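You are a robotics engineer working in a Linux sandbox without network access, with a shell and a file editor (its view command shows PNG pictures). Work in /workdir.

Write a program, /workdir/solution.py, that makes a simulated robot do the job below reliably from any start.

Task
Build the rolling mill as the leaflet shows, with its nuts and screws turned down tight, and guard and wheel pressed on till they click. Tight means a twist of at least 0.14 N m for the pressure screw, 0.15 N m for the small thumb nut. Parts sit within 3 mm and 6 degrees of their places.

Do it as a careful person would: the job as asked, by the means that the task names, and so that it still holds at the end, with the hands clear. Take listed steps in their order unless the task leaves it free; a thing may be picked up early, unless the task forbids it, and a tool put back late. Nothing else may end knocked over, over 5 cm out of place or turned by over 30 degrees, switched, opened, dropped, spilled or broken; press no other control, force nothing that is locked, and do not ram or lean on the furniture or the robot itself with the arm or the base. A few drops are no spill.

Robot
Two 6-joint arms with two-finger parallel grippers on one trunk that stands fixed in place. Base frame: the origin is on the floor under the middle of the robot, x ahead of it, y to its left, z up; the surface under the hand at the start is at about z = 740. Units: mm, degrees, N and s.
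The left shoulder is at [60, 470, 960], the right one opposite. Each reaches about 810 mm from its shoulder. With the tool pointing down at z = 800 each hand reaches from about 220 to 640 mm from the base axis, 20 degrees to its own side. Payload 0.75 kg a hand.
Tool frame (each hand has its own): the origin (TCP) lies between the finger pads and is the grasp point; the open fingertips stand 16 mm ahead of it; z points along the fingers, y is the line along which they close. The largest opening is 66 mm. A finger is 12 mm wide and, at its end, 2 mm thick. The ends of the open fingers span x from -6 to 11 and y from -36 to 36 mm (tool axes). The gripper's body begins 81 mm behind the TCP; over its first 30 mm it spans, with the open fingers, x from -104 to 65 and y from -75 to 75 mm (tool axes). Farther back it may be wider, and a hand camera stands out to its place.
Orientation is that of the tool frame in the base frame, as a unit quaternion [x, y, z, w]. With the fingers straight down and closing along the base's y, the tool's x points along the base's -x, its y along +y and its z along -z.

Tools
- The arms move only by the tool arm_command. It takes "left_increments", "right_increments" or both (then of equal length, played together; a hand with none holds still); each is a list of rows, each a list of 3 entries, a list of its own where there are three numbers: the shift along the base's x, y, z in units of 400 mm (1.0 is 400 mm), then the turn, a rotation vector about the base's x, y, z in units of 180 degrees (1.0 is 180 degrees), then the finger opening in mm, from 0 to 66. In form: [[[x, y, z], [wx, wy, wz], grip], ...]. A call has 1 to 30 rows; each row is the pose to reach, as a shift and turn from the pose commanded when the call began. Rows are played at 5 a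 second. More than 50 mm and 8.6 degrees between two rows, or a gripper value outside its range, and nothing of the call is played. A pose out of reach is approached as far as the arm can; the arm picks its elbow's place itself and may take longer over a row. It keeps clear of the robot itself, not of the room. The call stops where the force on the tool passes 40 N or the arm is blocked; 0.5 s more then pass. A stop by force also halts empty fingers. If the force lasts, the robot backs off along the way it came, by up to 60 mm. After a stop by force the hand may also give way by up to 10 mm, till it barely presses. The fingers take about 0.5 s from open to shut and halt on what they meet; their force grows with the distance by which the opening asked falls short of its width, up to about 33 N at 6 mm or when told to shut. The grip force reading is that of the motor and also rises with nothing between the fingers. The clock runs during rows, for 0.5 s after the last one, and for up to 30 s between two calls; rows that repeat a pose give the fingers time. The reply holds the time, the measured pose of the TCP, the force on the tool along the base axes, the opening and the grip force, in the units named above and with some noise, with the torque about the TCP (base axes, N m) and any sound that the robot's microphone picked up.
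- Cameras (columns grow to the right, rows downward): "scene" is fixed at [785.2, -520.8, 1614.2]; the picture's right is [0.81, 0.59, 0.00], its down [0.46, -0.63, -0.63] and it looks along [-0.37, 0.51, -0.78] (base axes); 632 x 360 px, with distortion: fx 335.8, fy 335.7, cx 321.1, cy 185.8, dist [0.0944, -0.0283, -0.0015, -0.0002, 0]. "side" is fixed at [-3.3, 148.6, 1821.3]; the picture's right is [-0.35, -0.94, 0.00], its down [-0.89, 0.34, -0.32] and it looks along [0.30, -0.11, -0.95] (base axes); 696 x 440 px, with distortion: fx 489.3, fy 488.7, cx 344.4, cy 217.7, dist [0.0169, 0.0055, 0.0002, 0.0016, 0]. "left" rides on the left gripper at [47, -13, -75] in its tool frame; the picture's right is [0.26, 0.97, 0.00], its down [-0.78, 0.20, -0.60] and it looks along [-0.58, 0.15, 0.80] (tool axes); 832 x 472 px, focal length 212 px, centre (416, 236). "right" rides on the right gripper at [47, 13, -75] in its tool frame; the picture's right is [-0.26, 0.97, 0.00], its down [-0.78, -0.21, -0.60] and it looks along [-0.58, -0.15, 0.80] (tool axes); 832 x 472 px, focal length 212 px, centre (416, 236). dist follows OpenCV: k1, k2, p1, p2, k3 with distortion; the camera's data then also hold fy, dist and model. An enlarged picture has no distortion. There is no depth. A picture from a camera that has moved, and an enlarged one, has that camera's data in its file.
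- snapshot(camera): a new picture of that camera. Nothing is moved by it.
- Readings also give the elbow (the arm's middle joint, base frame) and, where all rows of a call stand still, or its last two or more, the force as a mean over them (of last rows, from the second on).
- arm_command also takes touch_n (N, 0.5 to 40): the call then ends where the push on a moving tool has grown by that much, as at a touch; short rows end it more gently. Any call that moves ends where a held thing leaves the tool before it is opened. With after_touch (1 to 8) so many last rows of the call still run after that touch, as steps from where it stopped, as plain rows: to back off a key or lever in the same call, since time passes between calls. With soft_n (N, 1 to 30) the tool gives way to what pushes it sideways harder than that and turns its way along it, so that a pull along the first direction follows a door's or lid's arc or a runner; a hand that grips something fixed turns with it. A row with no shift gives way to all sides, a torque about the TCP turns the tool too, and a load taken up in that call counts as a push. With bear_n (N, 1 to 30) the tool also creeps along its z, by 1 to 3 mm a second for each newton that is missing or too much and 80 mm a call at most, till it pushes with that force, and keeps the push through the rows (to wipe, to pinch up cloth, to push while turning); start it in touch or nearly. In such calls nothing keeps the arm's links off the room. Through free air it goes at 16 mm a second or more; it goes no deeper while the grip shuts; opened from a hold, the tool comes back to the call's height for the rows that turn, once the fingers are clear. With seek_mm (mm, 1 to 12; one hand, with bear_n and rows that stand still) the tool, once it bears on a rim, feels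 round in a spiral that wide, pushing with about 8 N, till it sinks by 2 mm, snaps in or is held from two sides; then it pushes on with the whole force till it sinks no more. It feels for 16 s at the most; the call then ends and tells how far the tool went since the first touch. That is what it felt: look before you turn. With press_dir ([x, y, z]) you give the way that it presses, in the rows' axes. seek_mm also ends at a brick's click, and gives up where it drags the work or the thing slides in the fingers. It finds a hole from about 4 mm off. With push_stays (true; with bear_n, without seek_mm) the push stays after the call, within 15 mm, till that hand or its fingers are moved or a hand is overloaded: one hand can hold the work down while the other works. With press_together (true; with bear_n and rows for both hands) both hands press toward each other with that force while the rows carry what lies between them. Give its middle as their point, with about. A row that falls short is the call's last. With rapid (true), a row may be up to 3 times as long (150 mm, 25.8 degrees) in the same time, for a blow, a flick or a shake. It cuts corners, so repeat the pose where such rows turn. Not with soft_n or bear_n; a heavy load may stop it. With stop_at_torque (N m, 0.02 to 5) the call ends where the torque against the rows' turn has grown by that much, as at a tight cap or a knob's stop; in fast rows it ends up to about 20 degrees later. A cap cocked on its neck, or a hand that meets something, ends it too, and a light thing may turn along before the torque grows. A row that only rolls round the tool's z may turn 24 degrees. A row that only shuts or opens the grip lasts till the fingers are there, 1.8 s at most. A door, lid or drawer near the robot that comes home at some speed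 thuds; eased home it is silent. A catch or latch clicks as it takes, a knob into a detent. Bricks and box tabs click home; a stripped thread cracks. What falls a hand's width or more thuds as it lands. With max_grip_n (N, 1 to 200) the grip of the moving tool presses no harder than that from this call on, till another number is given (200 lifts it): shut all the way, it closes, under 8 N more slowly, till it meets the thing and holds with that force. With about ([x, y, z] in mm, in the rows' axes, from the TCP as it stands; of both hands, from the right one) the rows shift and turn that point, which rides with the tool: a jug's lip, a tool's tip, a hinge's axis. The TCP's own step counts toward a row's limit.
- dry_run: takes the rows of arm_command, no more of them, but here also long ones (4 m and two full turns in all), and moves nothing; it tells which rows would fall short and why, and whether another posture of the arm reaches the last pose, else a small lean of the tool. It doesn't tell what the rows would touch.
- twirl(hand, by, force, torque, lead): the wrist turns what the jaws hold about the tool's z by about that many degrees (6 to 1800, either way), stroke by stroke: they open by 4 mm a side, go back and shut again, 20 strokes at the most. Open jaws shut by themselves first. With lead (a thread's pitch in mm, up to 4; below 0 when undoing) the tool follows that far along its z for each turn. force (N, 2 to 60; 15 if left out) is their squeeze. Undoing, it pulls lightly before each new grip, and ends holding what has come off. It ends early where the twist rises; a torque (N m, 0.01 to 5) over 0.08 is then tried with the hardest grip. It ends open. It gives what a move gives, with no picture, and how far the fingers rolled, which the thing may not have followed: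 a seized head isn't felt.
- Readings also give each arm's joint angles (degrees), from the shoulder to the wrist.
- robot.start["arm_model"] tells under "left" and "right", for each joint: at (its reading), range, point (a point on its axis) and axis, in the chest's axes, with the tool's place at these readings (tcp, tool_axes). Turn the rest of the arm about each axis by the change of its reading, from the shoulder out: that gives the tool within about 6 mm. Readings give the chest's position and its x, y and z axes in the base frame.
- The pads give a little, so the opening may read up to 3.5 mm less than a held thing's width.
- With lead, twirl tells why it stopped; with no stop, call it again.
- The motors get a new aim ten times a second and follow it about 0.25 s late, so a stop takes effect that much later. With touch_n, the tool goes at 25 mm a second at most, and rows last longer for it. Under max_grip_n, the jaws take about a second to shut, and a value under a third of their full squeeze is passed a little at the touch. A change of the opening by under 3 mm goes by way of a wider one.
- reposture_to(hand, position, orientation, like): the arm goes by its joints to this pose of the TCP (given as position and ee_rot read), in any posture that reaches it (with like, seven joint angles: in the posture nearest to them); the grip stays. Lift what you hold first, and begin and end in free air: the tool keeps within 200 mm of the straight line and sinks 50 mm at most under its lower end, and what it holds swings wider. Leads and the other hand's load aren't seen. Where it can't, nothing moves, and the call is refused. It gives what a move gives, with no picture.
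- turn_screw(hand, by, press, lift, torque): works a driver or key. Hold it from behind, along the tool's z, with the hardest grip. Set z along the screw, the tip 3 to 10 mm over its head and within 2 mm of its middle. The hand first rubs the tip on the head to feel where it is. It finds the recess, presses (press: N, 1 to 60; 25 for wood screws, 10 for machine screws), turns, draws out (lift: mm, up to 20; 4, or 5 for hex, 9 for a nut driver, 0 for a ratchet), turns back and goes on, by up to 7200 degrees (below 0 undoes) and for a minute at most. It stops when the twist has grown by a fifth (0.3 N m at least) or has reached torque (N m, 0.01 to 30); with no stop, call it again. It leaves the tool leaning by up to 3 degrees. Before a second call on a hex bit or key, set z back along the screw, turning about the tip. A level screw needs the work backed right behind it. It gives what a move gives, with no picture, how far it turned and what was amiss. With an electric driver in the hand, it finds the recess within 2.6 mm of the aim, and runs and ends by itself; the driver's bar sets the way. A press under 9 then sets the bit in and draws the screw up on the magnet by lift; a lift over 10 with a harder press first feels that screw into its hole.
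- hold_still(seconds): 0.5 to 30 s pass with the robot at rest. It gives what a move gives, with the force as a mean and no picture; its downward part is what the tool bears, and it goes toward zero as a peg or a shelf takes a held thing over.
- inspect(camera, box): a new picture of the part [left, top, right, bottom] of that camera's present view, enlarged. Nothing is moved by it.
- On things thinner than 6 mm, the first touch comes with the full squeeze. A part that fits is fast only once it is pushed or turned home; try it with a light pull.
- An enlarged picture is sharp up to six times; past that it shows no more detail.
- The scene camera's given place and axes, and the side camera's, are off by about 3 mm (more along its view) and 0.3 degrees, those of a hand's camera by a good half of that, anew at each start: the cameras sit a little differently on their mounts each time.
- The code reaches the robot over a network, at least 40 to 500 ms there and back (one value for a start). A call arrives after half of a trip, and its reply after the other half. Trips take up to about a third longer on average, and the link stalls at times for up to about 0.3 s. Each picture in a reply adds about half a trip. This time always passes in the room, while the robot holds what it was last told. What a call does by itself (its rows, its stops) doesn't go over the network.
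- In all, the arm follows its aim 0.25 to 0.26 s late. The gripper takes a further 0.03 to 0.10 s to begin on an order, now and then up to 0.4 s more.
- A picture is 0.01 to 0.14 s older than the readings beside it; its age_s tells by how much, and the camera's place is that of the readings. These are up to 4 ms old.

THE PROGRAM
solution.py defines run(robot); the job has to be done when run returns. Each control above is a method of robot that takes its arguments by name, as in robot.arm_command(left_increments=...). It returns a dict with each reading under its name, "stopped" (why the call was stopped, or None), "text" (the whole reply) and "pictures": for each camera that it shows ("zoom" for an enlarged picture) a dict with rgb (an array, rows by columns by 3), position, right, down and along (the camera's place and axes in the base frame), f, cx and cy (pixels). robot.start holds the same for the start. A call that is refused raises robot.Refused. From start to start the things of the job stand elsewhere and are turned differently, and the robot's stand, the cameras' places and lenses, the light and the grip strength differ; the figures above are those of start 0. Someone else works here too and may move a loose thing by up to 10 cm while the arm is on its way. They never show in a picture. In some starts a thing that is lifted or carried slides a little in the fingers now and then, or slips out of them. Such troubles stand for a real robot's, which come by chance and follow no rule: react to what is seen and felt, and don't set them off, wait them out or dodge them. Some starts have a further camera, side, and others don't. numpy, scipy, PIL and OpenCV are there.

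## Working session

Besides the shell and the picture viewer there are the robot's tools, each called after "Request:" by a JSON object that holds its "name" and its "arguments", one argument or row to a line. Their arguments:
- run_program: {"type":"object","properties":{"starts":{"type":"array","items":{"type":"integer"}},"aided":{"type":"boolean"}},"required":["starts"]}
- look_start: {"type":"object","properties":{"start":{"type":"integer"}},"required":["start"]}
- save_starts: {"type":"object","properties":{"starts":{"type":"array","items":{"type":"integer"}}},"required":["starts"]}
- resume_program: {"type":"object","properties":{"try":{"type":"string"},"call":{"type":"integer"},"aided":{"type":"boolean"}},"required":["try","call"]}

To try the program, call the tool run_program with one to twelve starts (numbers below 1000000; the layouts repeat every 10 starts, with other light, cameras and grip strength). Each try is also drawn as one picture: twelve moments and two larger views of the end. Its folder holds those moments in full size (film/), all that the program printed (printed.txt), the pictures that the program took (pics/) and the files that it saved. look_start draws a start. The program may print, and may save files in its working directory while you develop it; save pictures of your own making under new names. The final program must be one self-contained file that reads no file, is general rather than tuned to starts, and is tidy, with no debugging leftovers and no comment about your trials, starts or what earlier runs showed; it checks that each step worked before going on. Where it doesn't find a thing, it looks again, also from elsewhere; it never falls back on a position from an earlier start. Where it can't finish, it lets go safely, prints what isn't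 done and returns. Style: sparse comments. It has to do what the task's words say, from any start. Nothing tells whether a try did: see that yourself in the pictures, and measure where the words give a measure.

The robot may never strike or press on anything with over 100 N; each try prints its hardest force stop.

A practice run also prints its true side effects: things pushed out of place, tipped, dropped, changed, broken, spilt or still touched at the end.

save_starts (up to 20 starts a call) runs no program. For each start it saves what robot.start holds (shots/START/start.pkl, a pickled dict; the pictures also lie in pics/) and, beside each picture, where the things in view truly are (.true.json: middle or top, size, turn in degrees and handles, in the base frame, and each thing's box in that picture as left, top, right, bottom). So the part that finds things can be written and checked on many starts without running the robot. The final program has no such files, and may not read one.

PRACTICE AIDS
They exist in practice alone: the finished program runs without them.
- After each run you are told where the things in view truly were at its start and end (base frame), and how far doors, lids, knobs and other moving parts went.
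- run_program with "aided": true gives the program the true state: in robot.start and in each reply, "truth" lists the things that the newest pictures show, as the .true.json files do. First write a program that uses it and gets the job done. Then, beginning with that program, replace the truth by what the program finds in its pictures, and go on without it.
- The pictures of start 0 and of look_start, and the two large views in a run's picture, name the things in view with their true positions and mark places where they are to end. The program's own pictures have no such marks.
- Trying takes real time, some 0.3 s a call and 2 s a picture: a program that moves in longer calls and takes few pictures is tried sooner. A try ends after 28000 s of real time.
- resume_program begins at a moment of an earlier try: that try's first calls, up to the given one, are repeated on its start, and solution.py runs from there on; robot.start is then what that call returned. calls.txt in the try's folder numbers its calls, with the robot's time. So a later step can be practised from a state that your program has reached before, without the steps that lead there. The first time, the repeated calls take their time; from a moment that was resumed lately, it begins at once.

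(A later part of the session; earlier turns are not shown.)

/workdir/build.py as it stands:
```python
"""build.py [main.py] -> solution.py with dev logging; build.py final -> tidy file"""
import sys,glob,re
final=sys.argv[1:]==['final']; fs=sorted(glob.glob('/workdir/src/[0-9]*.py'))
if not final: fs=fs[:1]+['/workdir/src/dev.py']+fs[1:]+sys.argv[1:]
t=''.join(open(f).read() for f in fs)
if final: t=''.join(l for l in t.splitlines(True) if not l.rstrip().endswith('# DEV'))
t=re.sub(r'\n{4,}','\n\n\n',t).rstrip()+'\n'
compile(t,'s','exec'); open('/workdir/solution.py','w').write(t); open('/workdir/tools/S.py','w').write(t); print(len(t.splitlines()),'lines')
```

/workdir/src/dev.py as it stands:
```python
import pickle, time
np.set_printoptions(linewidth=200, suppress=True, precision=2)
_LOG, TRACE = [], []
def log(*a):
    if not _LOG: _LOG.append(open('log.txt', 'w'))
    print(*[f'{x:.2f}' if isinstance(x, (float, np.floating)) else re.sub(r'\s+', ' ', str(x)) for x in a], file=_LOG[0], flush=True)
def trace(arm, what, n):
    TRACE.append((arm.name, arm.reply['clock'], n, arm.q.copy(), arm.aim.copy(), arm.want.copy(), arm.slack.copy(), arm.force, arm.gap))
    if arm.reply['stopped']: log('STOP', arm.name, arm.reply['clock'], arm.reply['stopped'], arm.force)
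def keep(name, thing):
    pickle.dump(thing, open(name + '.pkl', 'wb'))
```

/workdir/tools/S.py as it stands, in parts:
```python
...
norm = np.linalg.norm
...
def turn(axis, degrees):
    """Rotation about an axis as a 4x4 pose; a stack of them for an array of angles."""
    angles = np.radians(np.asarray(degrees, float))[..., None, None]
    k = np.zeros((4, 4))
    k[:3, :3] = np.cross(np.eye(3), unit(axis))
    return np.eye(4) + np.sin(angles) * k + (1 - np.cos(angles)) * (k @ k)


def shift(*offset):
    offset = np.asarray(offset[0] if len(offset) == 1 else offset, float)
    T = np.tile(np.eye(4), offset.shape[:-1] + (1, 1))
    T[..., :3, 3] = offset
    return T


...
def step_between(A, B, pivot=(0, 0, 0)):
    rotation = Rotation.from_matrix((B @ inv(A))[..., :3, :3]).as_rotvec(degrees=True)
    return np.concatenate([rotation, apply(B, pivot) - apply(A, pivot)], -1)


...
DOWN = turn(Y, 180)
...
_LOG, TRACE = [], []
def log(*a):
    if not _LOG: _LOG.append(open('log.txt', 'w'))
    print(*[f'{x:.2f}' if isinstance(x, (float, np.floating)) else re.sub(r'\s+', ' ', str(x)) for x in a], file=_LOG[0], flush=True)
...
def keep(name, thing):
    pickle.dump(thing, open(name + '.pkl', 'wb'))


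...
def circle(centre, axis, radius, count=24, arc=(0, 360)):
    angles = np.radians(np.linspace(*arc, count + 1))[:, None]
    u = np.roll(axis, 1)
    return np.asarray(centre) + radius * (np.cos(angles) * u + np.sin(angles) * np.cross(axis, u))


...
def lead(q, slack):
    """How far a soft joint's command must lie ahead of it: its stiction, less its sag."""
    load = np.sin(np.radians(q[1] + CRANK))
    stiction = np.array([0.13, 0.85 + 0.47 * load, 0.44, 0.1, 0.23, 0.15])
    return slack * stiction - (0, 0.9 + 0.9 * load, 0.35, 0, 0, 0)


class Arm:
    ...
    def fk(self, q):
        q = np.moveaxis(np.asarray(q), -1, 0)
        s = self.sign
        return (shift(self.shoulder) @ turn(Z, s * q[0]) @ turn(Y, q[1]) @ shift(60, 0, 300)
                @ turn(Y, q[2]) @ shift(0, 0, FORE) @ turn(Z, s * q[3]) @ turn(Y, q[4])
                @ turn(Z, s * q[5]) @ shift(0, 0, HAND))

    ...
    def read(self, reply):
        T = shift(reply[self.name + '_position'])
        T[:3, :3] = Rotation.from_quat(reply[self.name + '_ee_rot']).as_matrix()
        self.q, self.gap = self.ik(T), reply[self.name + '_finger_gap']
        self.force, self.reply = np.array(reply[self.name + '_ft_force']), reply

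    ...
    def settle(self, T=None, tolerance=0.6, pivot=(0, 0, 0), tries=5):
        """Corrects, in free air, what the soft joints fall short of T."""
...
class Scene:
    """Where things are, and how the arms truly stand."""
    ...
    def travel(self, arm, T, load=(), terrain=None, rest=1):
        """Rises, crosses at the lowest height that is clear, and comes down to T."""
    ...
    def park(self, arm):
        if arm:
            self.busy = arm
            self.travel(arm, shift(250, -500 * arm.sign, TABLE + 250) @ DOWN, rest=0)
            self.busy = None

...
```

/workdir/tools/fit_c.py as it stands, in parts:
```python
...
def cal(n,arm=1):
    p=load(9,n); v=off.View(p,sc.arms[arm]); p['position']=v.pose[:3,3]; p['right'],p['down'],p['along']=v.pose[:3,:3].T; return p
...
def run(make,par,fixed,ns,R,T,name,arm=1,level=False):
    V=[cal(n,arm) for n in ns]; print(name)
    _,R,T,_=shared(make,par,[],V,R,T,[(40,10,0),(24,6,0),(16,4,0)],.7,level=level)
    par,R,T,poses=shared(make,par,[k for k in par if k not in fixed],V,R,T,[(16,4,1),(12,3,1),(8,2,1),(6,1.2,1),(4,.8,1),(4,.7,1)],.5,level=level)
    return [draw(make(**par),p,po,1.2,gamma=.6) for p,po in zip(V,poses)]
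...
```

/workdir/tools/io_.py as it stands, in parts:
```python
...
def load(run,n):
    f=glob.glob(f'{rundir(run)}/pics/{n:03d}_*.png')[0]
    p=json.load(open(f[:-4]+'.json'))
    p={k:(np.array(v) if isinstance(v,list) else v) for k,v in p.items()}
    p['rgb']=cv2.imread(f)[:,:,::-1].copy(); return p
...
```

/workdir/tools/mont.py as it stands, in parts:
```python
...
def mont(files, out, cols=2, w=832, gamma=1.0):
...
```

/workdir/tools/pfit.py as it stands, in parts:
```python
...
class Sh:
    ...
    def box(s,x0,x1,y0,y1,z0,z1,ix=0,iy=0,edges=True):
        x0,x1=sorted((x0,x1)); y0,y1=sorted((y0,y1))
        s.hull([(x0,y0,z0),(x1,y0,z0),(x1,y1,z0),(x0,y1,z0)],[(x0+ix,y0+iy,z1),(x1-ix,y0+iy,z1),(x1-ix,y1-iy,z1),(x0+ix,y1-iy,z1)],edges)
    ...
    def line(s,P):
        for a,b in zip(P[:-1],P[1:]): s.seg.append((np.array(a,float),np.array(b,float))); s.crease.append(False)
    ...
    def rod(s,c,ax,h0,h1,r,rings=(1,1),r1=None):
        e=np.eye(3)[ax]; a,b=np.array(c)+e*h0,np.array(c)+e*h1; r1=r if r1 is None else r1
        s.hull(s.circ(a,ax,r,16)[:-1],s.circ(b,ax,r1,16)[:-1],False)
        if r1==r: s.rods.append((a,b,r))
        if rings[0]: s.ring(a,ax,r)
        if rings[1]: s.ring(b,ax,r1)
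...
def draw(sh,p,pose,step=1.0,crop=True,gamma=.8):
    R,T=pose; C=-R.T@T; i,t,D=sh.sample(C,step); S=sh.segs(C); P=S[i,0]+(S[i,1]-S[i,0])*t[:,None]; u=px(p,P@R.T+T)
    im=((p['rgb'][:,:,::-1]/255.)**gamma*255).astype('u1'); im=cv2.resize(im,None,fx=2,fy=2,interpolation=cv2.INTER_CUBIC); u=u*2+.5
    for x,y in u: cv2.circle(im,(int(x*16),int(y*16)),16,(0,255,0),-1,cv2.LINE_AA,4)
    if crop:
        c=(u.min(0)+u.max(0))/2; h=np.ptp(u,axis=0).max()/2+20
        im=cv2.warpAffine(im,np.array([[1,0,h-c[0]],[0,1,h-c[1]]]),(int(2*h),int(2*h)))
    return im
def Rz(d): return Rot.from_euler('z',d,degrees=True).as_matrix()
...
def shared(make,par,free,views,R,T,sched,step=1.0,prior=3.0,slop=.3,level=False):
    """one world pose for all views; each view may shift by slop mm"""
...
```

View /workdir/pics/m.png

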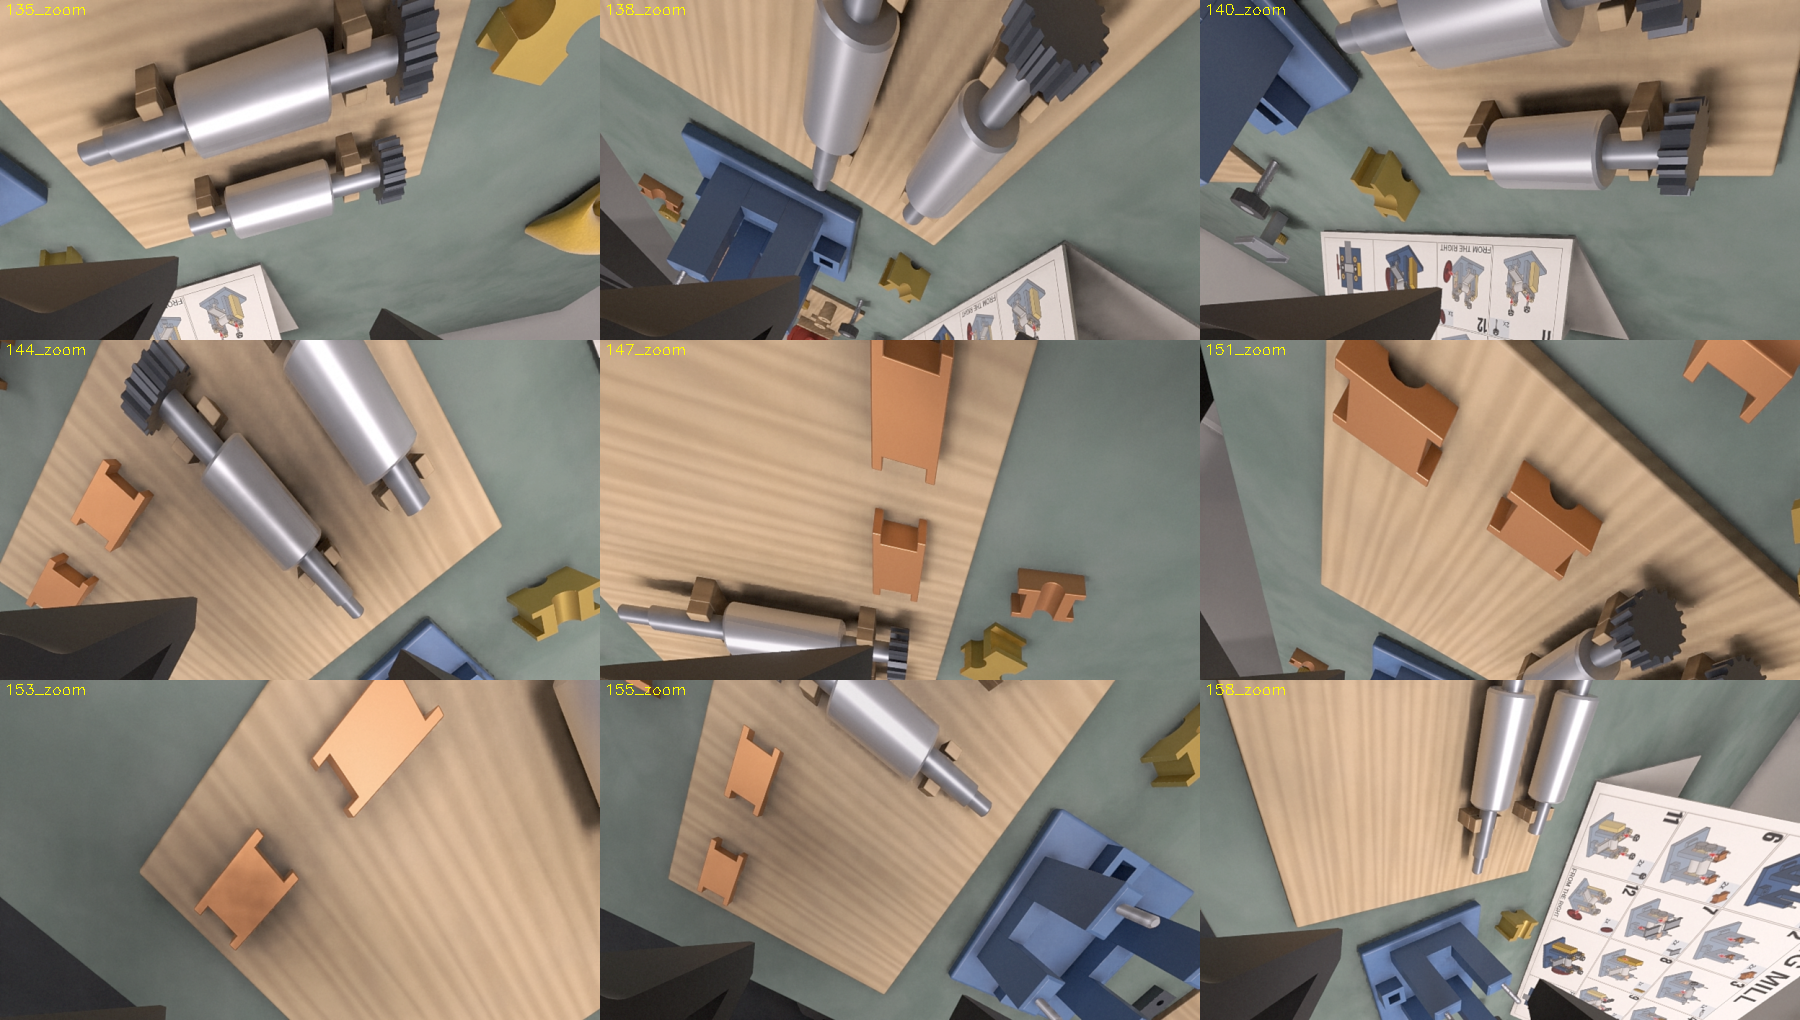

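```bash
cd /workdir && cat > tools/t8.py <<'EOF'
from fit_c import *
def rboard(hx,hy,t,bx,by1,by2,br,bh,sx,sy1,sy2,sw,sh_,lx,ly,lw,ll,lh,wx,wy,wl,wi,wo,wh,yx1,yx2,yy1,yy2,yw,yl,yh,nx,ny,nd,nh):
    s=Sh(); s.box(-hx,hx,-hy,hy,0,t)
    for y in(by1,by2): s.rod((bx,y,0),2,t,bh,br)
    for y in(sy1,sy2): s.box(sx-sw,sx+sw,y-sw,y+sw,t,sh_)
    s.box(lx-ll,lx+ll,ly-lw,ly+lw,t,lh)
    for a in(1,-1): s.box(wx-wl,wx+wl,wy+a*wi,wy+a*wo,t,wh)
    for x in(yx1,yx2):
        for y in(yy1,yy2): s.box(x-yw,x+yw,y-yl,y+yl,t,yh)
    for k in range(4): s.rod((nx,ny-k*nd,0),2,t,nh,2.5)
    return s
cx,cy=423,-267.5
par=dict(hx=144,hy=124.5,t=9,bx=512-cx,by1=-168-cy,by2=-228-cy,br=9,bh=35,sx=395-cx,sy1=-173-cy,sy2=-252-cy,sw=12,sh_=30,lx=514-cx,ly=-293-cy,lw=7,ll=19,lh=19,wx=514.2-cx,wy=-357.7-cy,wl=40,wi=7,wo=15,wh=35,yx1=371-cx,yx2=407-cx,yy1=-319-cy,yy2=-371-cy,yw=3,yl=10,yh=17,nx=304-cx,ny=-177-cy,nd=58,nh=17)
V=[cal(n) for n in [118,121,124,84,88,94,48,64,104,97]]
par,R,T,poses=shared(rboard,par,list(par),V,np.eye(3),[cx,cy,740],[(24,6,1),(20,5,1),(16,4,1),(12,3,1),(10,2.5,1),(8,2,1),(6,1.2,1),(4,.8,1)],1,prior=8,level=True)
ims=[draw(rboard(**par),p,po,2,crop=False,gamma=.7) for p,po in zip(V,poses)]
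def lboard(hx,hy,t,x1,x2,y1,y2,w,l,h):
    s=Sh(); s.box(-hx,hx,-hy,hy,0,t)
    for x in(x1,x2):
        for y in(y1,y2): s.box(x-l,x+l,y-w,y+w,t,h)
    return s
cx,cy=424.5,258.5
V=[cal(n,0) for n in [155,158,160,135,144]]
par=dict(hx=134.5,hy=109.5,t=9,x1=459-cx,x2=522-cx,y1=313-cy,y2=220-cy,w=4,l=17,h=32)
par,R,T,poses=shared(lboard,par,list(par),V,np.eye(3),[cx,cy,740],[(24,6,1),(20,5,1),(16,4,1),(12,3,1),(10,2.5,1),(8,2,1),(6,1.2,1),(4,.8,1)],1,prior=8,level=True)
ims=ims[:4]+[draw(lboard(**par),p,po,2,crop=False,gamma=.7) for p,po in zip(V,poses)][2:4]
mont(ims,'../pics/m.png',2,900)
_=run(table,dict(w=22,l=40,top=66,z0=56,z1=60,iw=19.4,px_=7,py=7,po=0),[],[84,88,92,94,97],Rz(162),[423,-287,749],'table')
_=run(screw,dict(r=15,k0=47,top=61,sr=4,cr=6),[],[100,104,107],Rz(0),[321,-146,749],'screw')
EOF
python3 tools/t8.py
```

```text
hx=143.92 hy=124.38 t=8.10 bx=90.19 by1=100.24 by2=38.18 br=10.86 bh=37.37 sx=-29.59 sy1=92.21 sy2=14.13 sw=13.82 sh_=25.85 lx=89.98 ly=-25.67 lw=7.89 ll=20.65 lh=15.78 wx=90.36 wy=-91.67 wl=39.92 wi=6.10 wo=14.00 wh=28.96 yx1=-52.73 yx2=-16.81 yy1=-51.80 yy2=-103.69 yw=3.77 yl=11.62 yh=15.67 nx=-119.66 ny=90.27 nd=58.07 nh=14.09 inl 0.63 rms 0.58 T [ 423.8 -265.4  740.6] [0.  0.  0.5] slop 1.17
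hx=135.31 hy=111.05 t=0.02 x1=35.11 x2=97.61 y1=57.92 y2=-33.93 w=-0.00 l=13.61 h=28.87 inl 0.63 rms 0.56 T [421.  253.4 745.9] [-0.   0.  -0.8] slop 0.65
table
 inl 0.85 rms 2.76 T [ 422.6 -287.   748.3] [ -0.1  -0.  162.6] slop 0.51
w=21.83 l=39.94 top=64.30 z0=53.82 z1=58.49 iw=19.26 px_=6.94 py=6.94 po=-0.05 inl 0.74 rms 0.52 T [ 422.6 -287.3  750. ] [  0.1   0.1 162.6] slop 1.03
screw
 inl 0.85 rms 2.7 T [ 321.9 -144.7  747.8] [-0.3  0.2 -0.1] slop 0.46
r=14.59 k0=45.23 top=59.26 sr=3.68 cr=5.65 inl 0.69 rms 0.67 T [ 322.3 -144.9  749.6] [-0.3 -0.2  0.3] slop 0.56
```

View /workdir/pics/m.png

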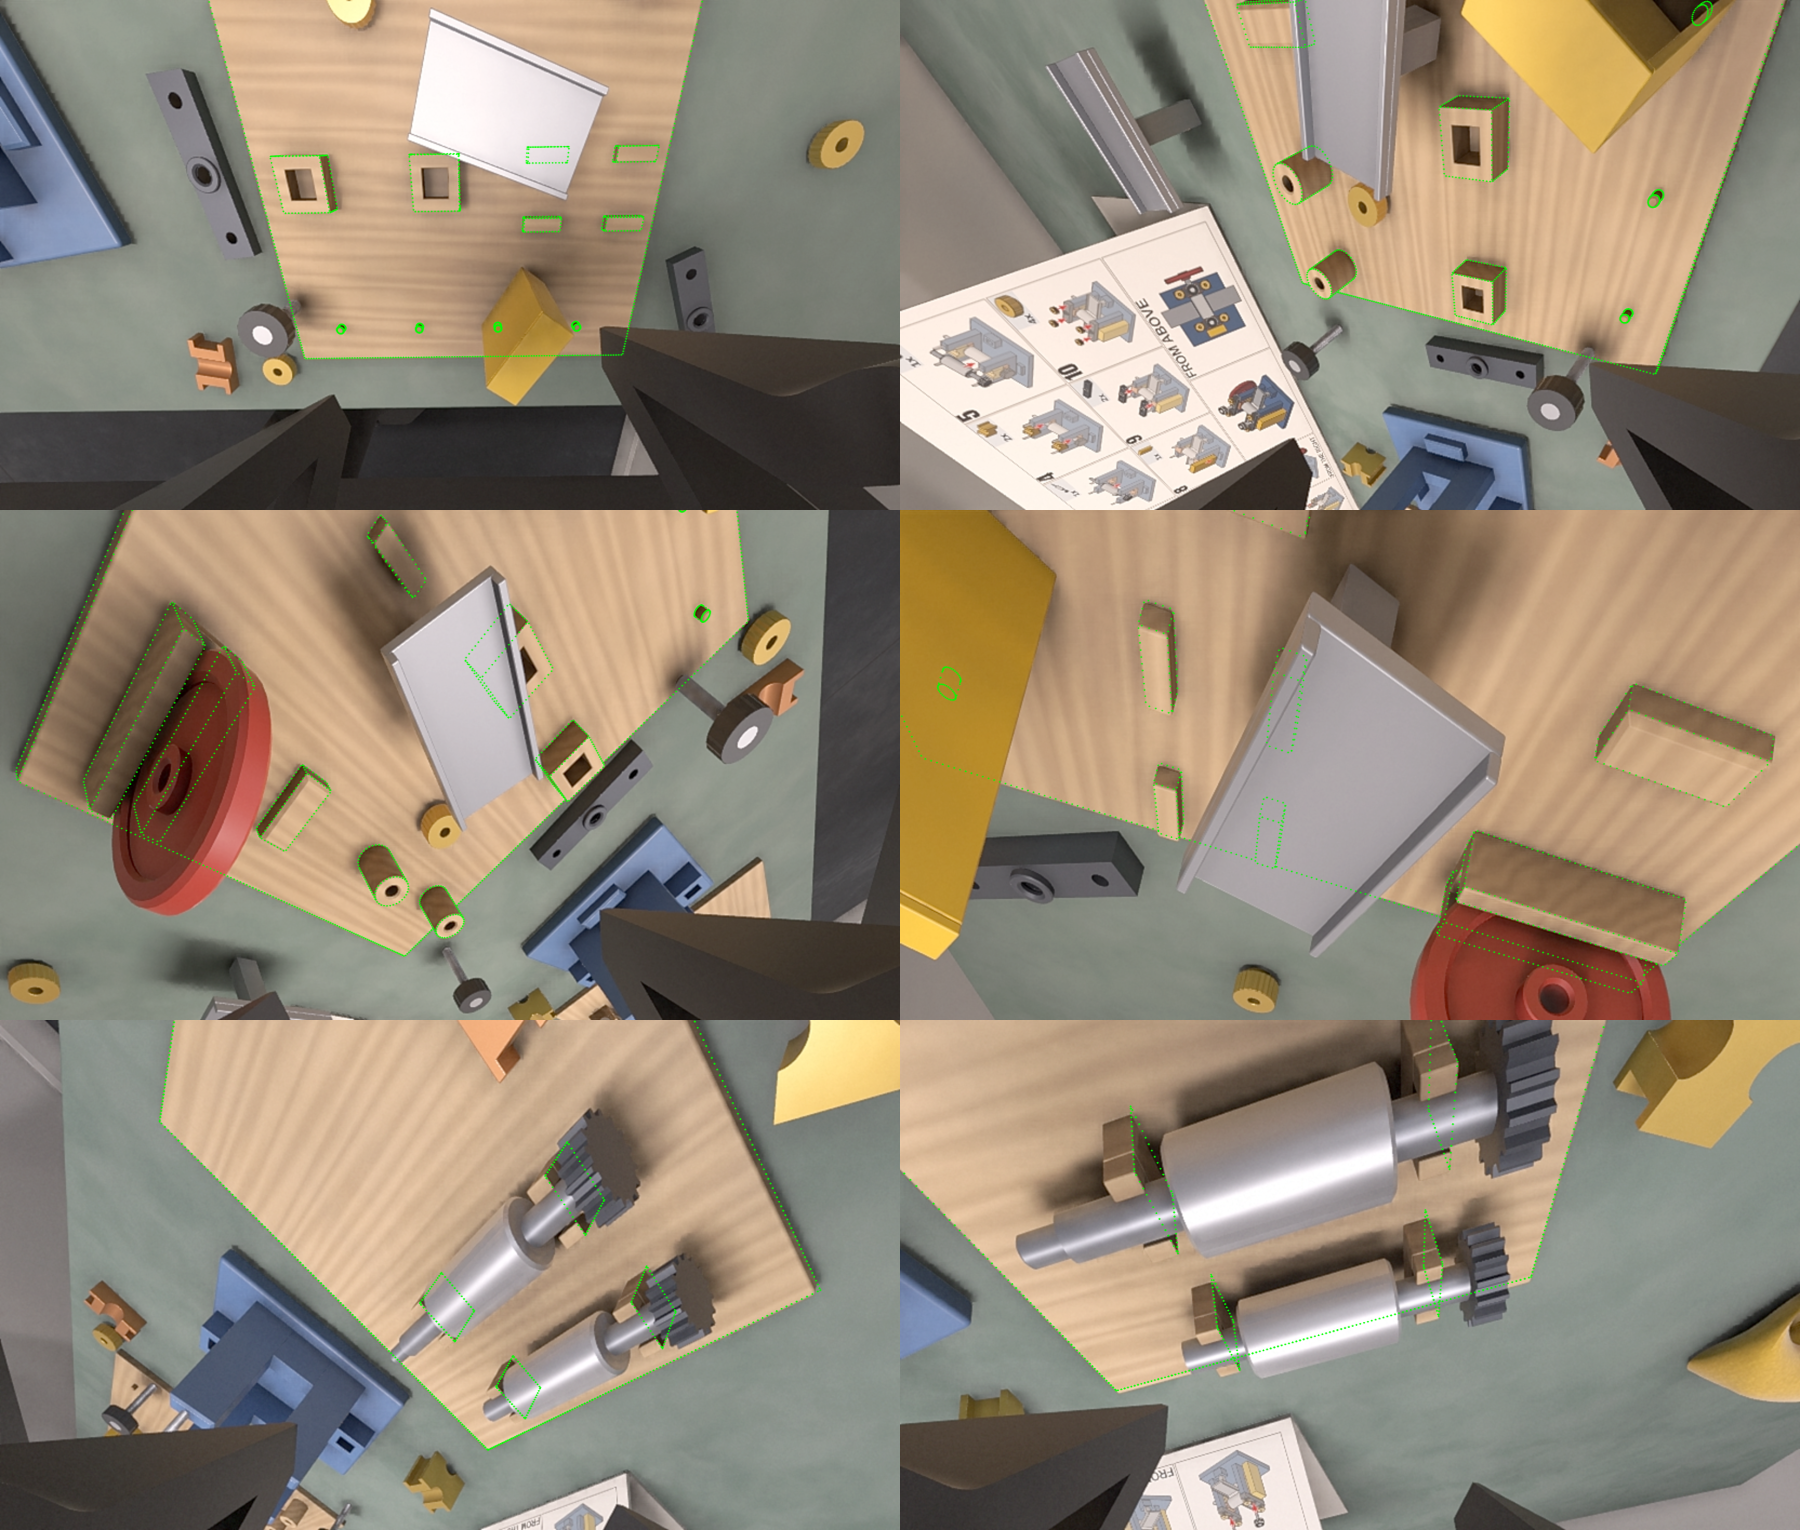

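```bash
cd /workdir
cat > mains/m3.py <<'EOF'


def run(robot):
    sc=Scene(robot); rng=np.random.default_rng(1)
    sc.unseen=[]
    for arm in sc.arms: sc.park(arm)
    def err(arm): return step_between(arm.goal,arm.pose)
    for arm in sc.arms:
        s=arm.sign
        for p,tilt,spin in (((380,-30*s,890),0,0),((380,-30*s,890),25,90),((450,40*s,880),45,0),((330,-300*s,800),0,60)):
            b=np.degrees(np.arctan2(p[1]-arm.shoulder[1],p[0]-60))
            T=shift(p)@turn(Z,b)@turn(Y,-tilt)@DOWN@turn(Z,spin)
            sc.travel(arm,shift(0,0,25)@T,rest=2); log(arm.name,p,tilt,'travel',err(arm))
            arm.line(T,6,rest=2); log('  down25',err(arm))
            for k in range(3):
                arm.settle(tolerance=0.01,tries=1); log('  settle',err(arm))
            for k in range(3):
                arm.line(shift(0,0,-4)@arm.goal,4,rest=1); log('  down4',err(arm))
            arm.line(shift(0,0,-25)@arm.goal,6,rest=1); log('  down25',err(arm))
            arm.line(shift(0,0,25)@arm.goal,6,rest=1); log('  up25',err(arm))
            arm.line(shift(0,0,-5)@arm.goal,6,rest=1); log('  down5',err(arm))
            for k in range(3):
                d=np.r_[rng.normal(size=2)*1.2,0]; arm.line(shift(d)@arm.goal,4,rest=1); log('  side',d[:2],err(arm))
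                arm.settle(tolerance=0.01,tries=1); log('  settle',err(arm))
            arm.trim*=0
    keep('trace',TRACE)
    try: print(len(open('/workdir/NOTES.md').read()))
    except Exception as e: print(e)
EOF
python3 build.py mains/m3.py
```

```text
845 lines
```

Request:
{"name": "run_program", "arguments": {
  "starts": [6]
}}

```text
start 6: the program crashed; ended at 198 s after 125 calls; force stops 5, the hardest at 54 N; side effects: none; picture: runs/010_start6/film.png
truly, at the start (base frame, mm): mill frame middle [398.0, -74.0, 810.0], turned 90.0 degrees; long roller middle [519.0, 212.0, 773.0], turned -2.0 degrees; short roller middle [583.0, 224.0, 773.0], turned -2.0 degrees; half bearing middle [411.0, 129.0, 757.0], turned 173.0 degrees; double bearing middle [407.0, 203.0, 765.0], turned -123.0 degrees; half bearing middle [456.0, 285.0, 757.0], turned -92.0 degrees; feed table middle [483.0, -261.0, 782.0], turned 47.0 degrees; cheek yoke middle [608.0, -229.0, 758.0], turned -173.0 degrees; half bearing middle [511.0, 335.0, 754.0], turned 161.0 degrees; double bearing middle [304.0, 53.0, 756.0], turned -26.0 degrees; half bearing middle [384.0, 287.0, 757.0], turned -92.0 degrees; feed table middle [565.0, -87.0, 773.0], turned -71.0 degrees; cheek yoke middle [367.0, -420.0, 758.0], turned -111.0 degrees; pressure screw middle [294.0, -347.0, 770.0], turned 147.0 degrees; small thumb nut middle [650.0, -328.0, 747.0], turned 149.0 degrees; small thumb nut middle [483.0, -417.0, 756.0], turned 91.0 degrees
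truly, at the end (base frame, mm): mill frame middle [393.0, -12.0, 810.0], turned 106.0 degrees; long roller middle [519.0, 212.0, 773.0], turned -2.0 degrees; short roller middle [583.0, 224.0, 773.0], turned -2.0 degrees; half bearing middle [411.0, 129.0, 757.0], turned 173.0 degrees; double bearing middle [407.0, 203.0, 765.0], turned -123.0 degrees; half bearing middle [456.0, 284.0, 757.0], turned -92.0 degrees; feed table middle [483.0, -261.0, 782.0], turned 47.0 degrees; cheek yoke middle [608.0, -229.0, 758.0], turned -173.0 degrees; half bearing middle [511.0, 335.0, 754.0], turned 161.0 degrees; double bearing middle [295.0, 59.0, 756.0], turned -40.0 degrees; half bearing middle [391.0, 283.0, 757.0], turned -92.0 degrees; feed table middle [565.0, -87.0, 773.0], turned -71.0 degrees; cheek yoke middle [367.0, -420.0, 758.0], turned -111.0 degrees; pressure screw middle [294.0, -347.0, 770.0], turned 147.0 degrees; small thumb nut middle [650.0, -328.0, 747.0], turned 149.0 degrees; small thumb nut middle [483.0, -417.0, 756.0], turned 91.0 degrees
Traceback (most recent call last):
  File "solution.py", line 830, in run
    sc.travel(arm,shift(0,0,25)@T,rest=2); log(arm.name,p,tilt,'travel',err(arm))
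    ~~~~~~~~~^^^^^^^^^^^^^^^^^^^^^^^^^^^^
  File "solution.py", line 725, in travel
    raise Trouble(f'the {arm.name} arm met something on its way')
<run_path>.Trouble: the right arm met something on its way
```

```bash
cd /workdir; cat runs/010_start6/log.txt | head -76
```

```text
left (380, 30, 890) 0 travel [ 0.41 0.05 0.23 -0.7 0.4 -2.8 ]
 down25 [ 0.56 0.1 0.13 -1.3 -0.6 -2.8 ]
 settle [-0.26 -0.25 -0.28 -1. 1.2 0.1 ]
 settle [ 0.21 0.15 0.23 0.9 0.3 -0.4 ]
 settle [-0. -0. 0.23 1. 0.2 0.4 ]
 down4 [-0.31 -0.1 0.23 1.1 -0.4 0.8 ]
 down4 [-0.05 -0.1 0.23 1.4 -0.4 -0.2 ]
 down4 [-0.21 -0.15 0.23 1.2 -0.3 -1. ]
 down25 [-0.21 -0.15 0.23 1.6 -1. 0.6 ]
 up25 [ 0.05 0.1 0.23 1.4 -0.5 1.1 ]
 down5 [-0.05 -0.1 0.23 1.2 -0.6 -0.2 ]
 side [0.41 0.99] [-0.05 -0.1 0.23 0.99 -1.09 -0.9 ]
 settle [-0.21 -0.15 -0.28 0.39 0.01 1.4 ]
 side [ 0.4 -1.56] [-0.05 -0.1 -0.28 0.39 0.98 1. ]
 settle [ 0. 0.26 -0.03 0.59 -0.42 -0. ]
 side [1.09 0.54] [-0.05 0.41 -0.03 -0.4 -1.06 -0. ]
 settle [-0.06 -0.61 0.07 1.3 0.94 1.7 ]
left (380, 30, 890) 25 travel [-0.14 -0.47 0.35 0.2 1. -2.3 ]
 down25 [ 0.02 -0.52 -0.1 -1.1 1.3 -3. ]
 settle [-0.22 0.21 0.18 -0.1 -1.6 -0.7 ]
 settle [ 0.49 -0.08 0.07 0.7 1.8 0.5 ]
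 settle [-0.48 -0.14 0.14 0.2 -0.8 1.1 ]
 down4 [-0.25 -0.06 0.12 0.1 -0.8 -0.5 ]
 down4 [-0.35 -0.12 0. 0.7 -1.7 0.3 ]
 down4 [-0.35 -0.12 0. 0.9 -1.8 0.1 ]
 down25 [-0.35 -0.12 0. 0. -1.5 -0.5 ]
 up25 [-0.24 -0.08 0.01 0.4 -1.1 -0.3 ]
 down5 [-0.52 0.06 -0.05 -0.5 -2.2 0.3 ]
 side [-0.64 0.7 ] [-0.34 0.21 -0.17 -0.36 -1.3 -1.7 ]
 settle [ 0.03 -0.18 0.28 0.44 0.5 1.6 ]
 side [0.44 0.35] [ 0.03 -0.18 0.28 0.21 0.25 2.1 ]
 settle [-0.16 0.1 -0.38 -0.79 -1.05 -0.5 ]
 side [0.03 0.66] [-0.1 -0.06 -0.12 -0.33 -0.31 -1.3 ]
 settle [ 0.49 0.3 0.11 -0.23 1.79 -1.5 ]
left (450, -40, 880) 45 travel [ 0.36 -0.18 0.06 0.5 0.5 -3.6 ]
 down25 [ 0.57 0.39 0.59 0.1 1.1 -5.7 ]
 settle [ 0.04 -0.26 0.11 0.3 -0.4 0.7 ]
 settle [-0.06 -0.24 -0.64 -0.9 -1.3 1.2 ]
 settle [-0.26 0.05 0.21 0.1 -0.5 1.3 ]
 down4 [ 0.01 0.16 0.02 -0.2 0.8 -0.6 ]
 down4 [-0.02 0.06 0.27 0.3 1.1 -0.2 ]
 down4 [-0.03 0.18 0.12 0.4 1.5 -0.3 ]
 down25 [-0.08 0.08 0.14 1.2 0.4 0.8 ]
 up25 [0.04 0.43 0.22 0.9 0.7 0.5 ]
 down5 [-0.04 0.11 0.41 2.5 0.4 -0.8 ]
 side [-0.88 -0.2 ] [ 0.13 0.32 0.56 2.08 2.2 -4.3 ]
 settle [ 0.03 -0.14 -0.04 -1.02 -0.4 4.4 ]
 side [-0.58 0.72] [ 0. -0.29 -0.16 -0.44 -1.02 4.7 ]
 settle [-0.05 0.09 -0.3 -2.24 1.08 -1.5 ]
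 side [ 0.05 -0.35] [ 0.16 0.27 -0.25 -2.49 2.23 -2.8 ]
 settle [-0.02 0.06 0.27 1.51 -0.77 1.9 ]
left (330, 300, 800) 0 travel [-0.01 -0.65 -0.07 0.5 -0.8 -0.9 ]
 down25 [-0.01 -0.49 -0.07 1.1 -1.2 -1.5 ]
 settle [-0.01 -0.49 -0.07 1.4 0.9 1.6 ]
 settle [ 0.34 0.64 0.25 -2.6 1.8 -2.8 ]
 settle [-0.25 -0.56 -0.24 2. -1.9 2.8 ]
 down4 [-0.42 -0.72 -0.32 3.1 -3. 1.2 ]
 down4 [-0.17 -0.32 -0.24 1.5 -2.2 1.6 ]
 down4 [-0.25 -0.4 -0.32 1.1 -1.8 1.5 ]
STOP left 103.10 stopped in row 6 (left hand): the force on the tool passed its limit at 40 N (the readings are from after the stop); the commanded pose is now the measured one [-1.3 0. 4.6]
 down25 [-0.22 -0.33 -0.19 0.57 -0.82 1.24]
 up25 [-0.72 -1.3 -0.19 5.67 -4.02 7.74]
 down5 [-0.72 -1.14 -0.19 5.17 -3.92 6.34]
 side [-0.94 -0.31] [-0.47 -0.74 -0.27 3.2 -2.81 5.04]
 settle [-0.06 -0.17 0.21 -0.7 -0.71 0.64]
 side [ 0.01 -0.33] [ 0.02 0.07 0.37 -1.3 0.22 -0.56]
 settle [-0.14 -0.25 -0.19 1.6 -0.58 0.44]
 side [1.55 1.21] [-0.22 -0.17 -0.19 0.94 -0.39 0.64]
 settle [-0.22 -0.17 -0.11 1.24 -0.59 0.64]
right (380, -30, 890) 0 travel [-0.51 0.25 -0.23 -0.6 -3. -2.2 ]
 down25 [-0.36 0.2 -0.07 -0.7 -2.2 -1.9 ]
 settle [-0.1 -0.05 -0.07 0.5 -0.5 -1. ]
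 settle [-0.1 -0.05 -0.07 0.5 0.4 2. ]
 settle [ 0.1 0.31 0.28 -1.3 -0.1 -3.6 ]
 down4 [ 0.31 0.16 0.28 -1.1 0.5 -1.8 ]
 down4 [ 0.31 0.16 0.28 -1.5 0.6 -1. ]
```

```bash
cd /workdir && cat > mains/m3.py <<'EOF'


def run(robot):
    sc=Scene(robot); out=[]
    for arm in sc.arms: sc.park(arm)
    arm=sc.arms[1]
    def go(aim,rest=0):
        s=step_between(arm.fk(arm.aim),arm.fk(aim))
        arm.read(robot.arm_command(right_increments=[[(s[3:]/400).tolist(),(s[:3]/180).tolist(),66.]]*(1+rest))); arm.aim=aim
        out.append((arm.reply['clock'],aim.copy(),arm.q.copy(),np.array(arm.reply['right_joint angles']),arm.force))
    for p,tilt in (((350,-50,930),0),((420,30,930),35)):
        b=np.degrees(np.arctan2(p[1]-arm.shoulder[1],p[0]-60))
        T=shift(p)@turn(Z,b)@turn(Y,-tilt)@DOWN
        sc.travel(arm,T,rest=3); c=arm.want+lead(arm.want,0)
        amp=np.array([.45,1.9,.9,.45,.6,.45])
        for u in np.r_[-1,np.linspace(-1,1,17),np.linspace(1,-1,17)[1:]]: go(c+u*amp)
        go(c+amp)
        for k in range(4): go(c+amp,4)
        go(c)
        for k in range(3): go(c,9)
        go(c-amp); go(c-amp,4); go(c-amp,4)
    keep('out',out)
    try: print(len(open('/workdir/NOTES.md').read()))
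    except Exception as e: print(e)
EOF
python3 build.py mains/m3.py
```

```text
841 lines
```

Request:
{"name": "run_program", "arguments": {
  "starts": [3]
}}

```text
start 3: the program crashed; ended at 108 s after 86 calls; force stops 0; side effects: none; picture: runs/011_start3/film.png
truly, at the start (base frame, mm): mill frame middle [592.0, -21.0, 810.0], turned 90.0 degrees; long roller middle [559.0, 260.0, 773.0], turned 0.0 degrees; short roller middle [622.0, 274.0, 773.0], turned 0.0 degrees; half bearing middle [445.0, 124.0, 748.0], turned -179.0 degrees; double bearing middle [651.0, 162.0, 765.0], turned -168.0 degrees; half bearing middle [493.0, 330.0, 757.0], turned -90.0 degrees; feed table middle [412.0, -12.0, 773.0], turned 62.0 degrees; cheek yoke middle [632.0, -444.0, 749.0], turned 70.0 degrees; half bearing middle [396.0, 246.0, 757.0], turned 87.0 degrees; double bearing middle [348.0, 138.0, 756.0], turned 22.0 degrees; half bearing middle [421.0, 330.0, 757.0], turned -90.0 degrees; feed table middle [547.0, -246.0, 782.0], turned -21.0 degrees; cheek yoke middle [458.0, -383.0, 762.0], turned -24.0 degrees; pressure screw middle [397.0, 75.0, 770.0], turned 87.0 degrees; small thumb nut middle [389.0, -83.0, 747.0], turned -175.0 degrees; small thumb nut middle [465.0, -130.0, 749.0], turned -153.0 degrees
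truly, at the end (base frame, mm): mill frame middle [592.0, -21.0, 810.0], turned 90.0 degrees; long roller middle [559.0, 260.0, 773.0], turned 0.0 degrees; short roller middle [622.0, 274.0, 773.0], turned 0.0 degrees; half bearing middle [445.0, 124.0, 748.0], turned -179.0 degrees; double bearing middle [651.0, 162.0, 765.0], turned -168.0 degrees; half bearing middle [493.0, 330.0, 757.0], turned -90.0 degrees; feed table middle [412.0, -12.0, 773.0], turned 62.0 degrees; cheek yoke middle [632.0, -444.0, 749.0], turned 70.0 degrees; half bearing middle [396.0, 246.0, 757.0], turned 87.0 degrees; double bearing middle [348.0, 138.0, 756.0], turned 22.0 degrees; half bearing middle [421.0, 330.0, 757.0], turned -90.0 degrees; feed table middle [547.0, -246.0, 782.0], turned -21.0 degrees; cheek yoke middle [458.0, -383.0, 762.0], turned -24.0 degrees; pressure screw middle [397.0, 75.0, 770.0], turned 87.0 degrees; small thumb nut middle [389.0, -83.0, 747.0], turned -175.0 degrees; small thumb nut middle [465.0, -130.0, 749.0], turned -153.0 degrees
Traceback (most recent call last):
  File "solution.py", line 834, in run
    go(c+amp)
    ~~^^^^^^^
  File "solution.py", line 826, in go
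    arm.read(robot.arm_command(right_increments=[[(s[3:]/400).tolist(),(s[:3]/180).tolist(),66.]]*(1+rest))); arm.aim=aim
             ~~~~~~~~~~~~~~~~~^^^^^^^^^^^^^^^^^^^^^^^^^^^^^^^^^^^^^^^^^^^^^^^^^^^^^^^^^^^^^^^^^^^^^^^^^^^^^
Refused: row 1 steps farther than a row can; nothing moved
```

```bash
cd /workdir; cat > tools/t9.py <<'EOF'
import pickle,numpy as np,cv2,glob
o=pickle.load(open(glob.glob('/workdir/runs/011*/out.pkl')[0],'rb'))
t,a,q,j,f=[np.array(x) for x in zip(*o)]; n=len(t)//2
im=np.full((900,1800,3),255,'u1')
for h in range(2):
  A,Q=a[h*n:h*n+n],q[h*n:h*n+n]; c=A[38+1]
  for k in range(6):
    s=190/np.abs(A[:,k]-c[k]).max()*.7; P=np.c_[150+300*k+(A[:,k]-c[k])*s,225+450*h-(Q[:,k]-Q[:,k].mean())*s*1.5].astype(int)
    cv2.polylines(im,[P[:34]],False,(200,0,0),1,cv2.LINE_AA)
    for i,p in enumerate(P): cv2.circle(im,tuple(map(int,p)),2,(0,0,255) if i>=34 else (200,0,0),-1)
    cv2.putText(im,f'{k} {100/s:.2f}deg/100px',(300*k+10,20+450*h),0,.5,(0,0,0))
  print((Q-A)[[1,17,33,34,35,36,37,38,39,40,41,42,43,44,45]].round(2))
cv2.imwrite('/workdir/pics/m.png',im)
EOF
python3 tools/t9.py
```

```text
Traceback (most recent call last):
  File "/workdir/tools/t9.py", line 2, in <module>
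    o=pickle.load(open(glob.glob('/workdir/runs/011*/out.pkl')[0],'rb'))
                       ~~~~~~~~~~~~~~~~~~~~~~~~~~~~~~~~~~~~~~~^^^
IndexError: list index out of range
```

View /workdir/pics/m.png

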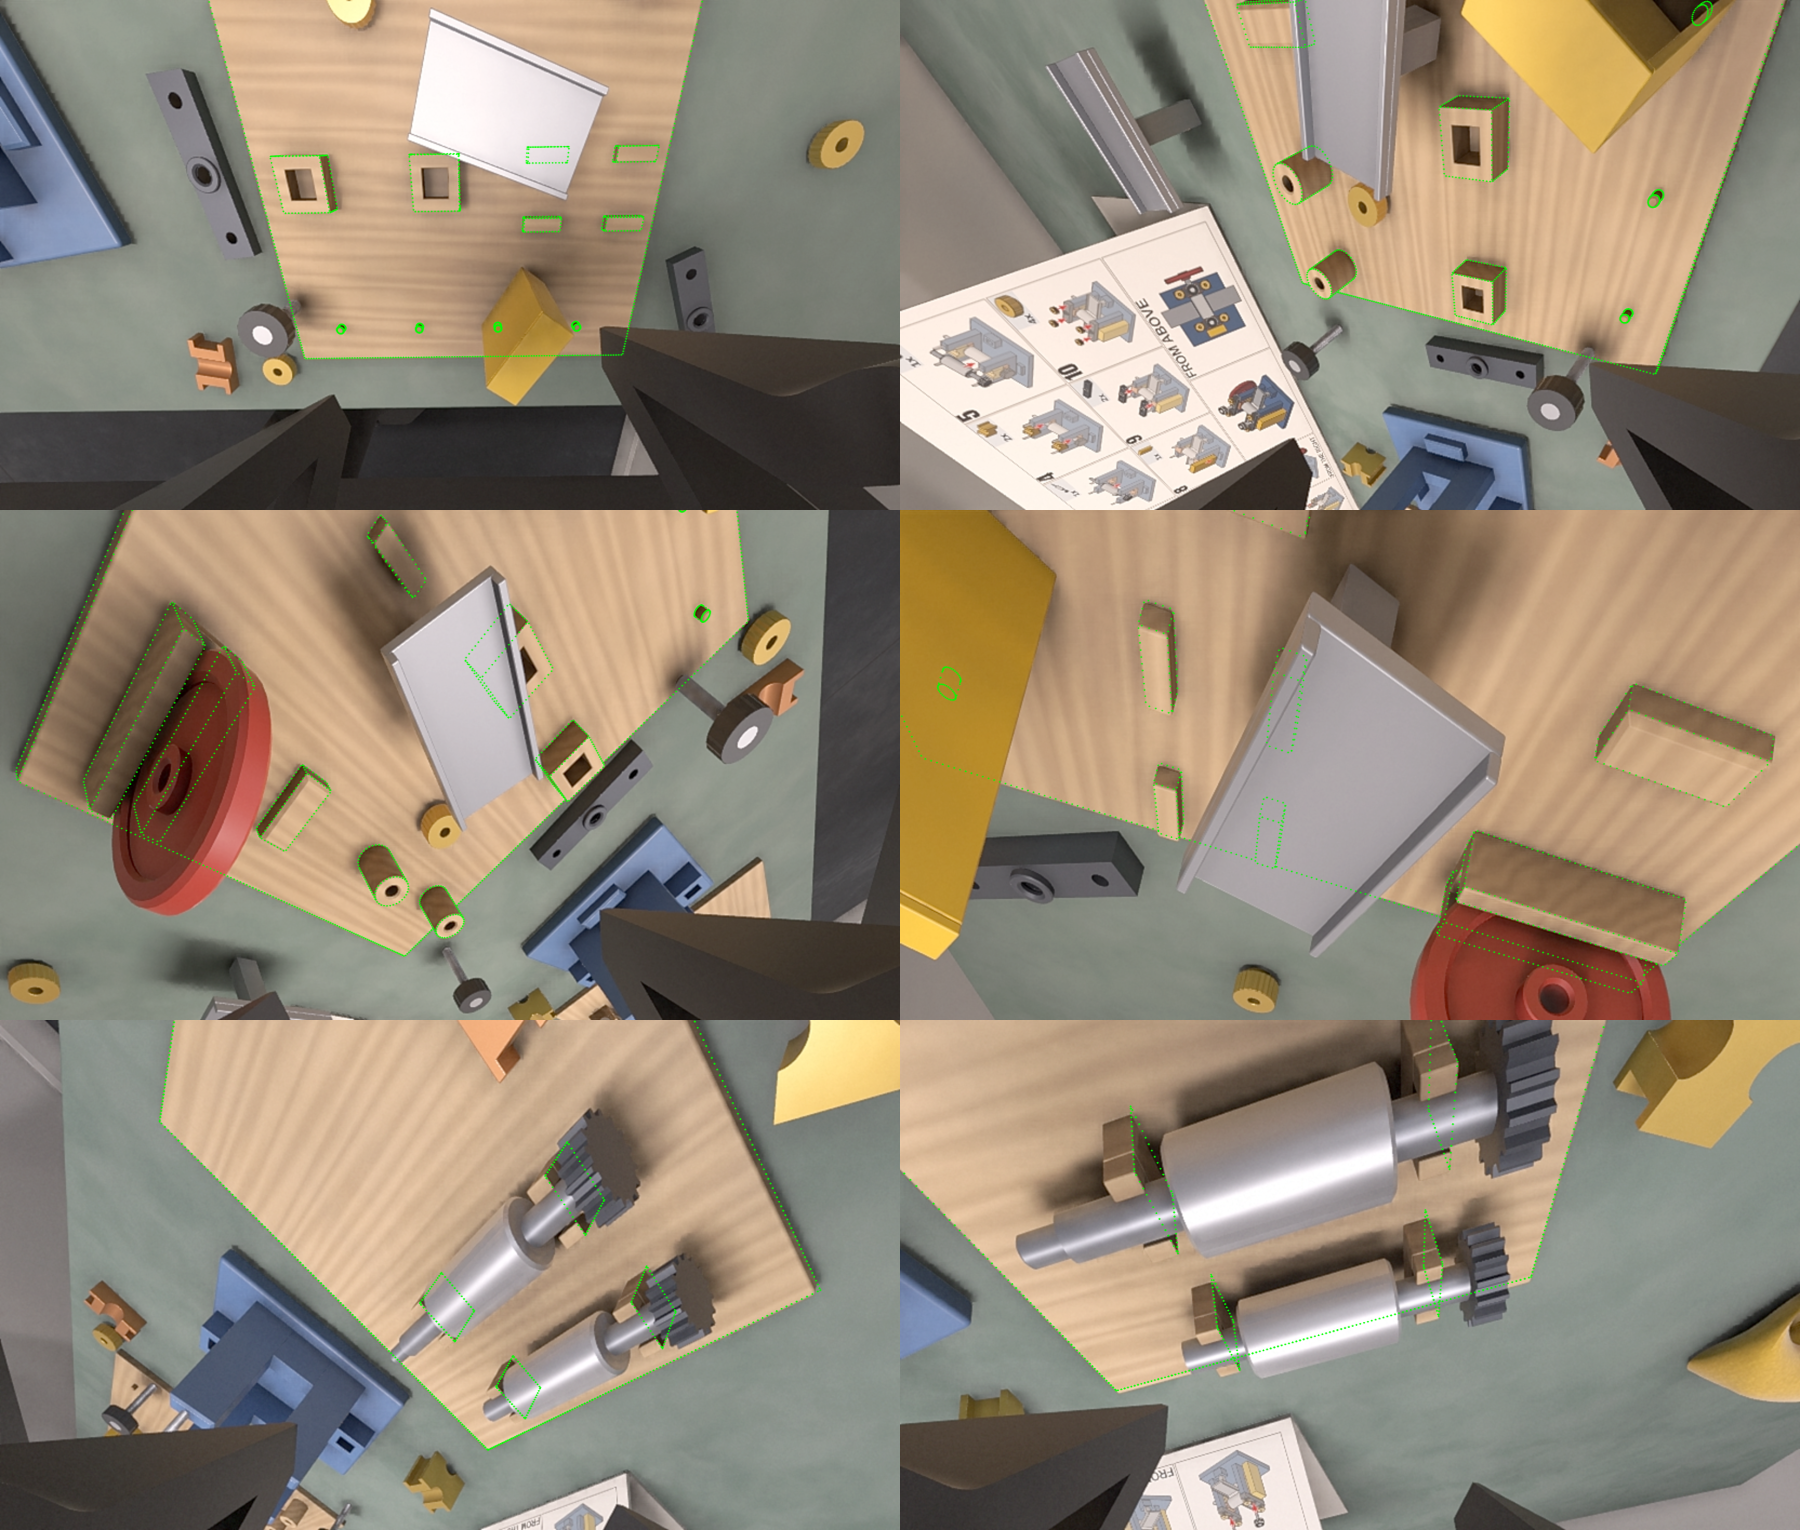

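```bash
cd /workdir && python3 - <<'EOF'
t=open('mains/m3.py').read()
t=t.replace("""        arm.read(robot.arm_command(right_increments=[[(s[3:]/400).tolist(),(s[:3]/180).tolist(),66.]]*(1+rest))); arm.aim=aim
""","""        r=lambda u:[(u*s[3:]/400).tolist(),(u*s[:3]/180).tolist(),66.]
        arm.read(robot.arm_command(right_increments=[r(.5)]*int(norm(s[3:])>45)+[r(1)]*(1+rest))); arm.aim=aim; keep('out',out)
""")
open('mains/m3.py','w').write(t)
EOF
python3 build.py mains/m3.py; sed -i 's/011\*/012*/' tools/t9.py
```

```text
842 lines
```

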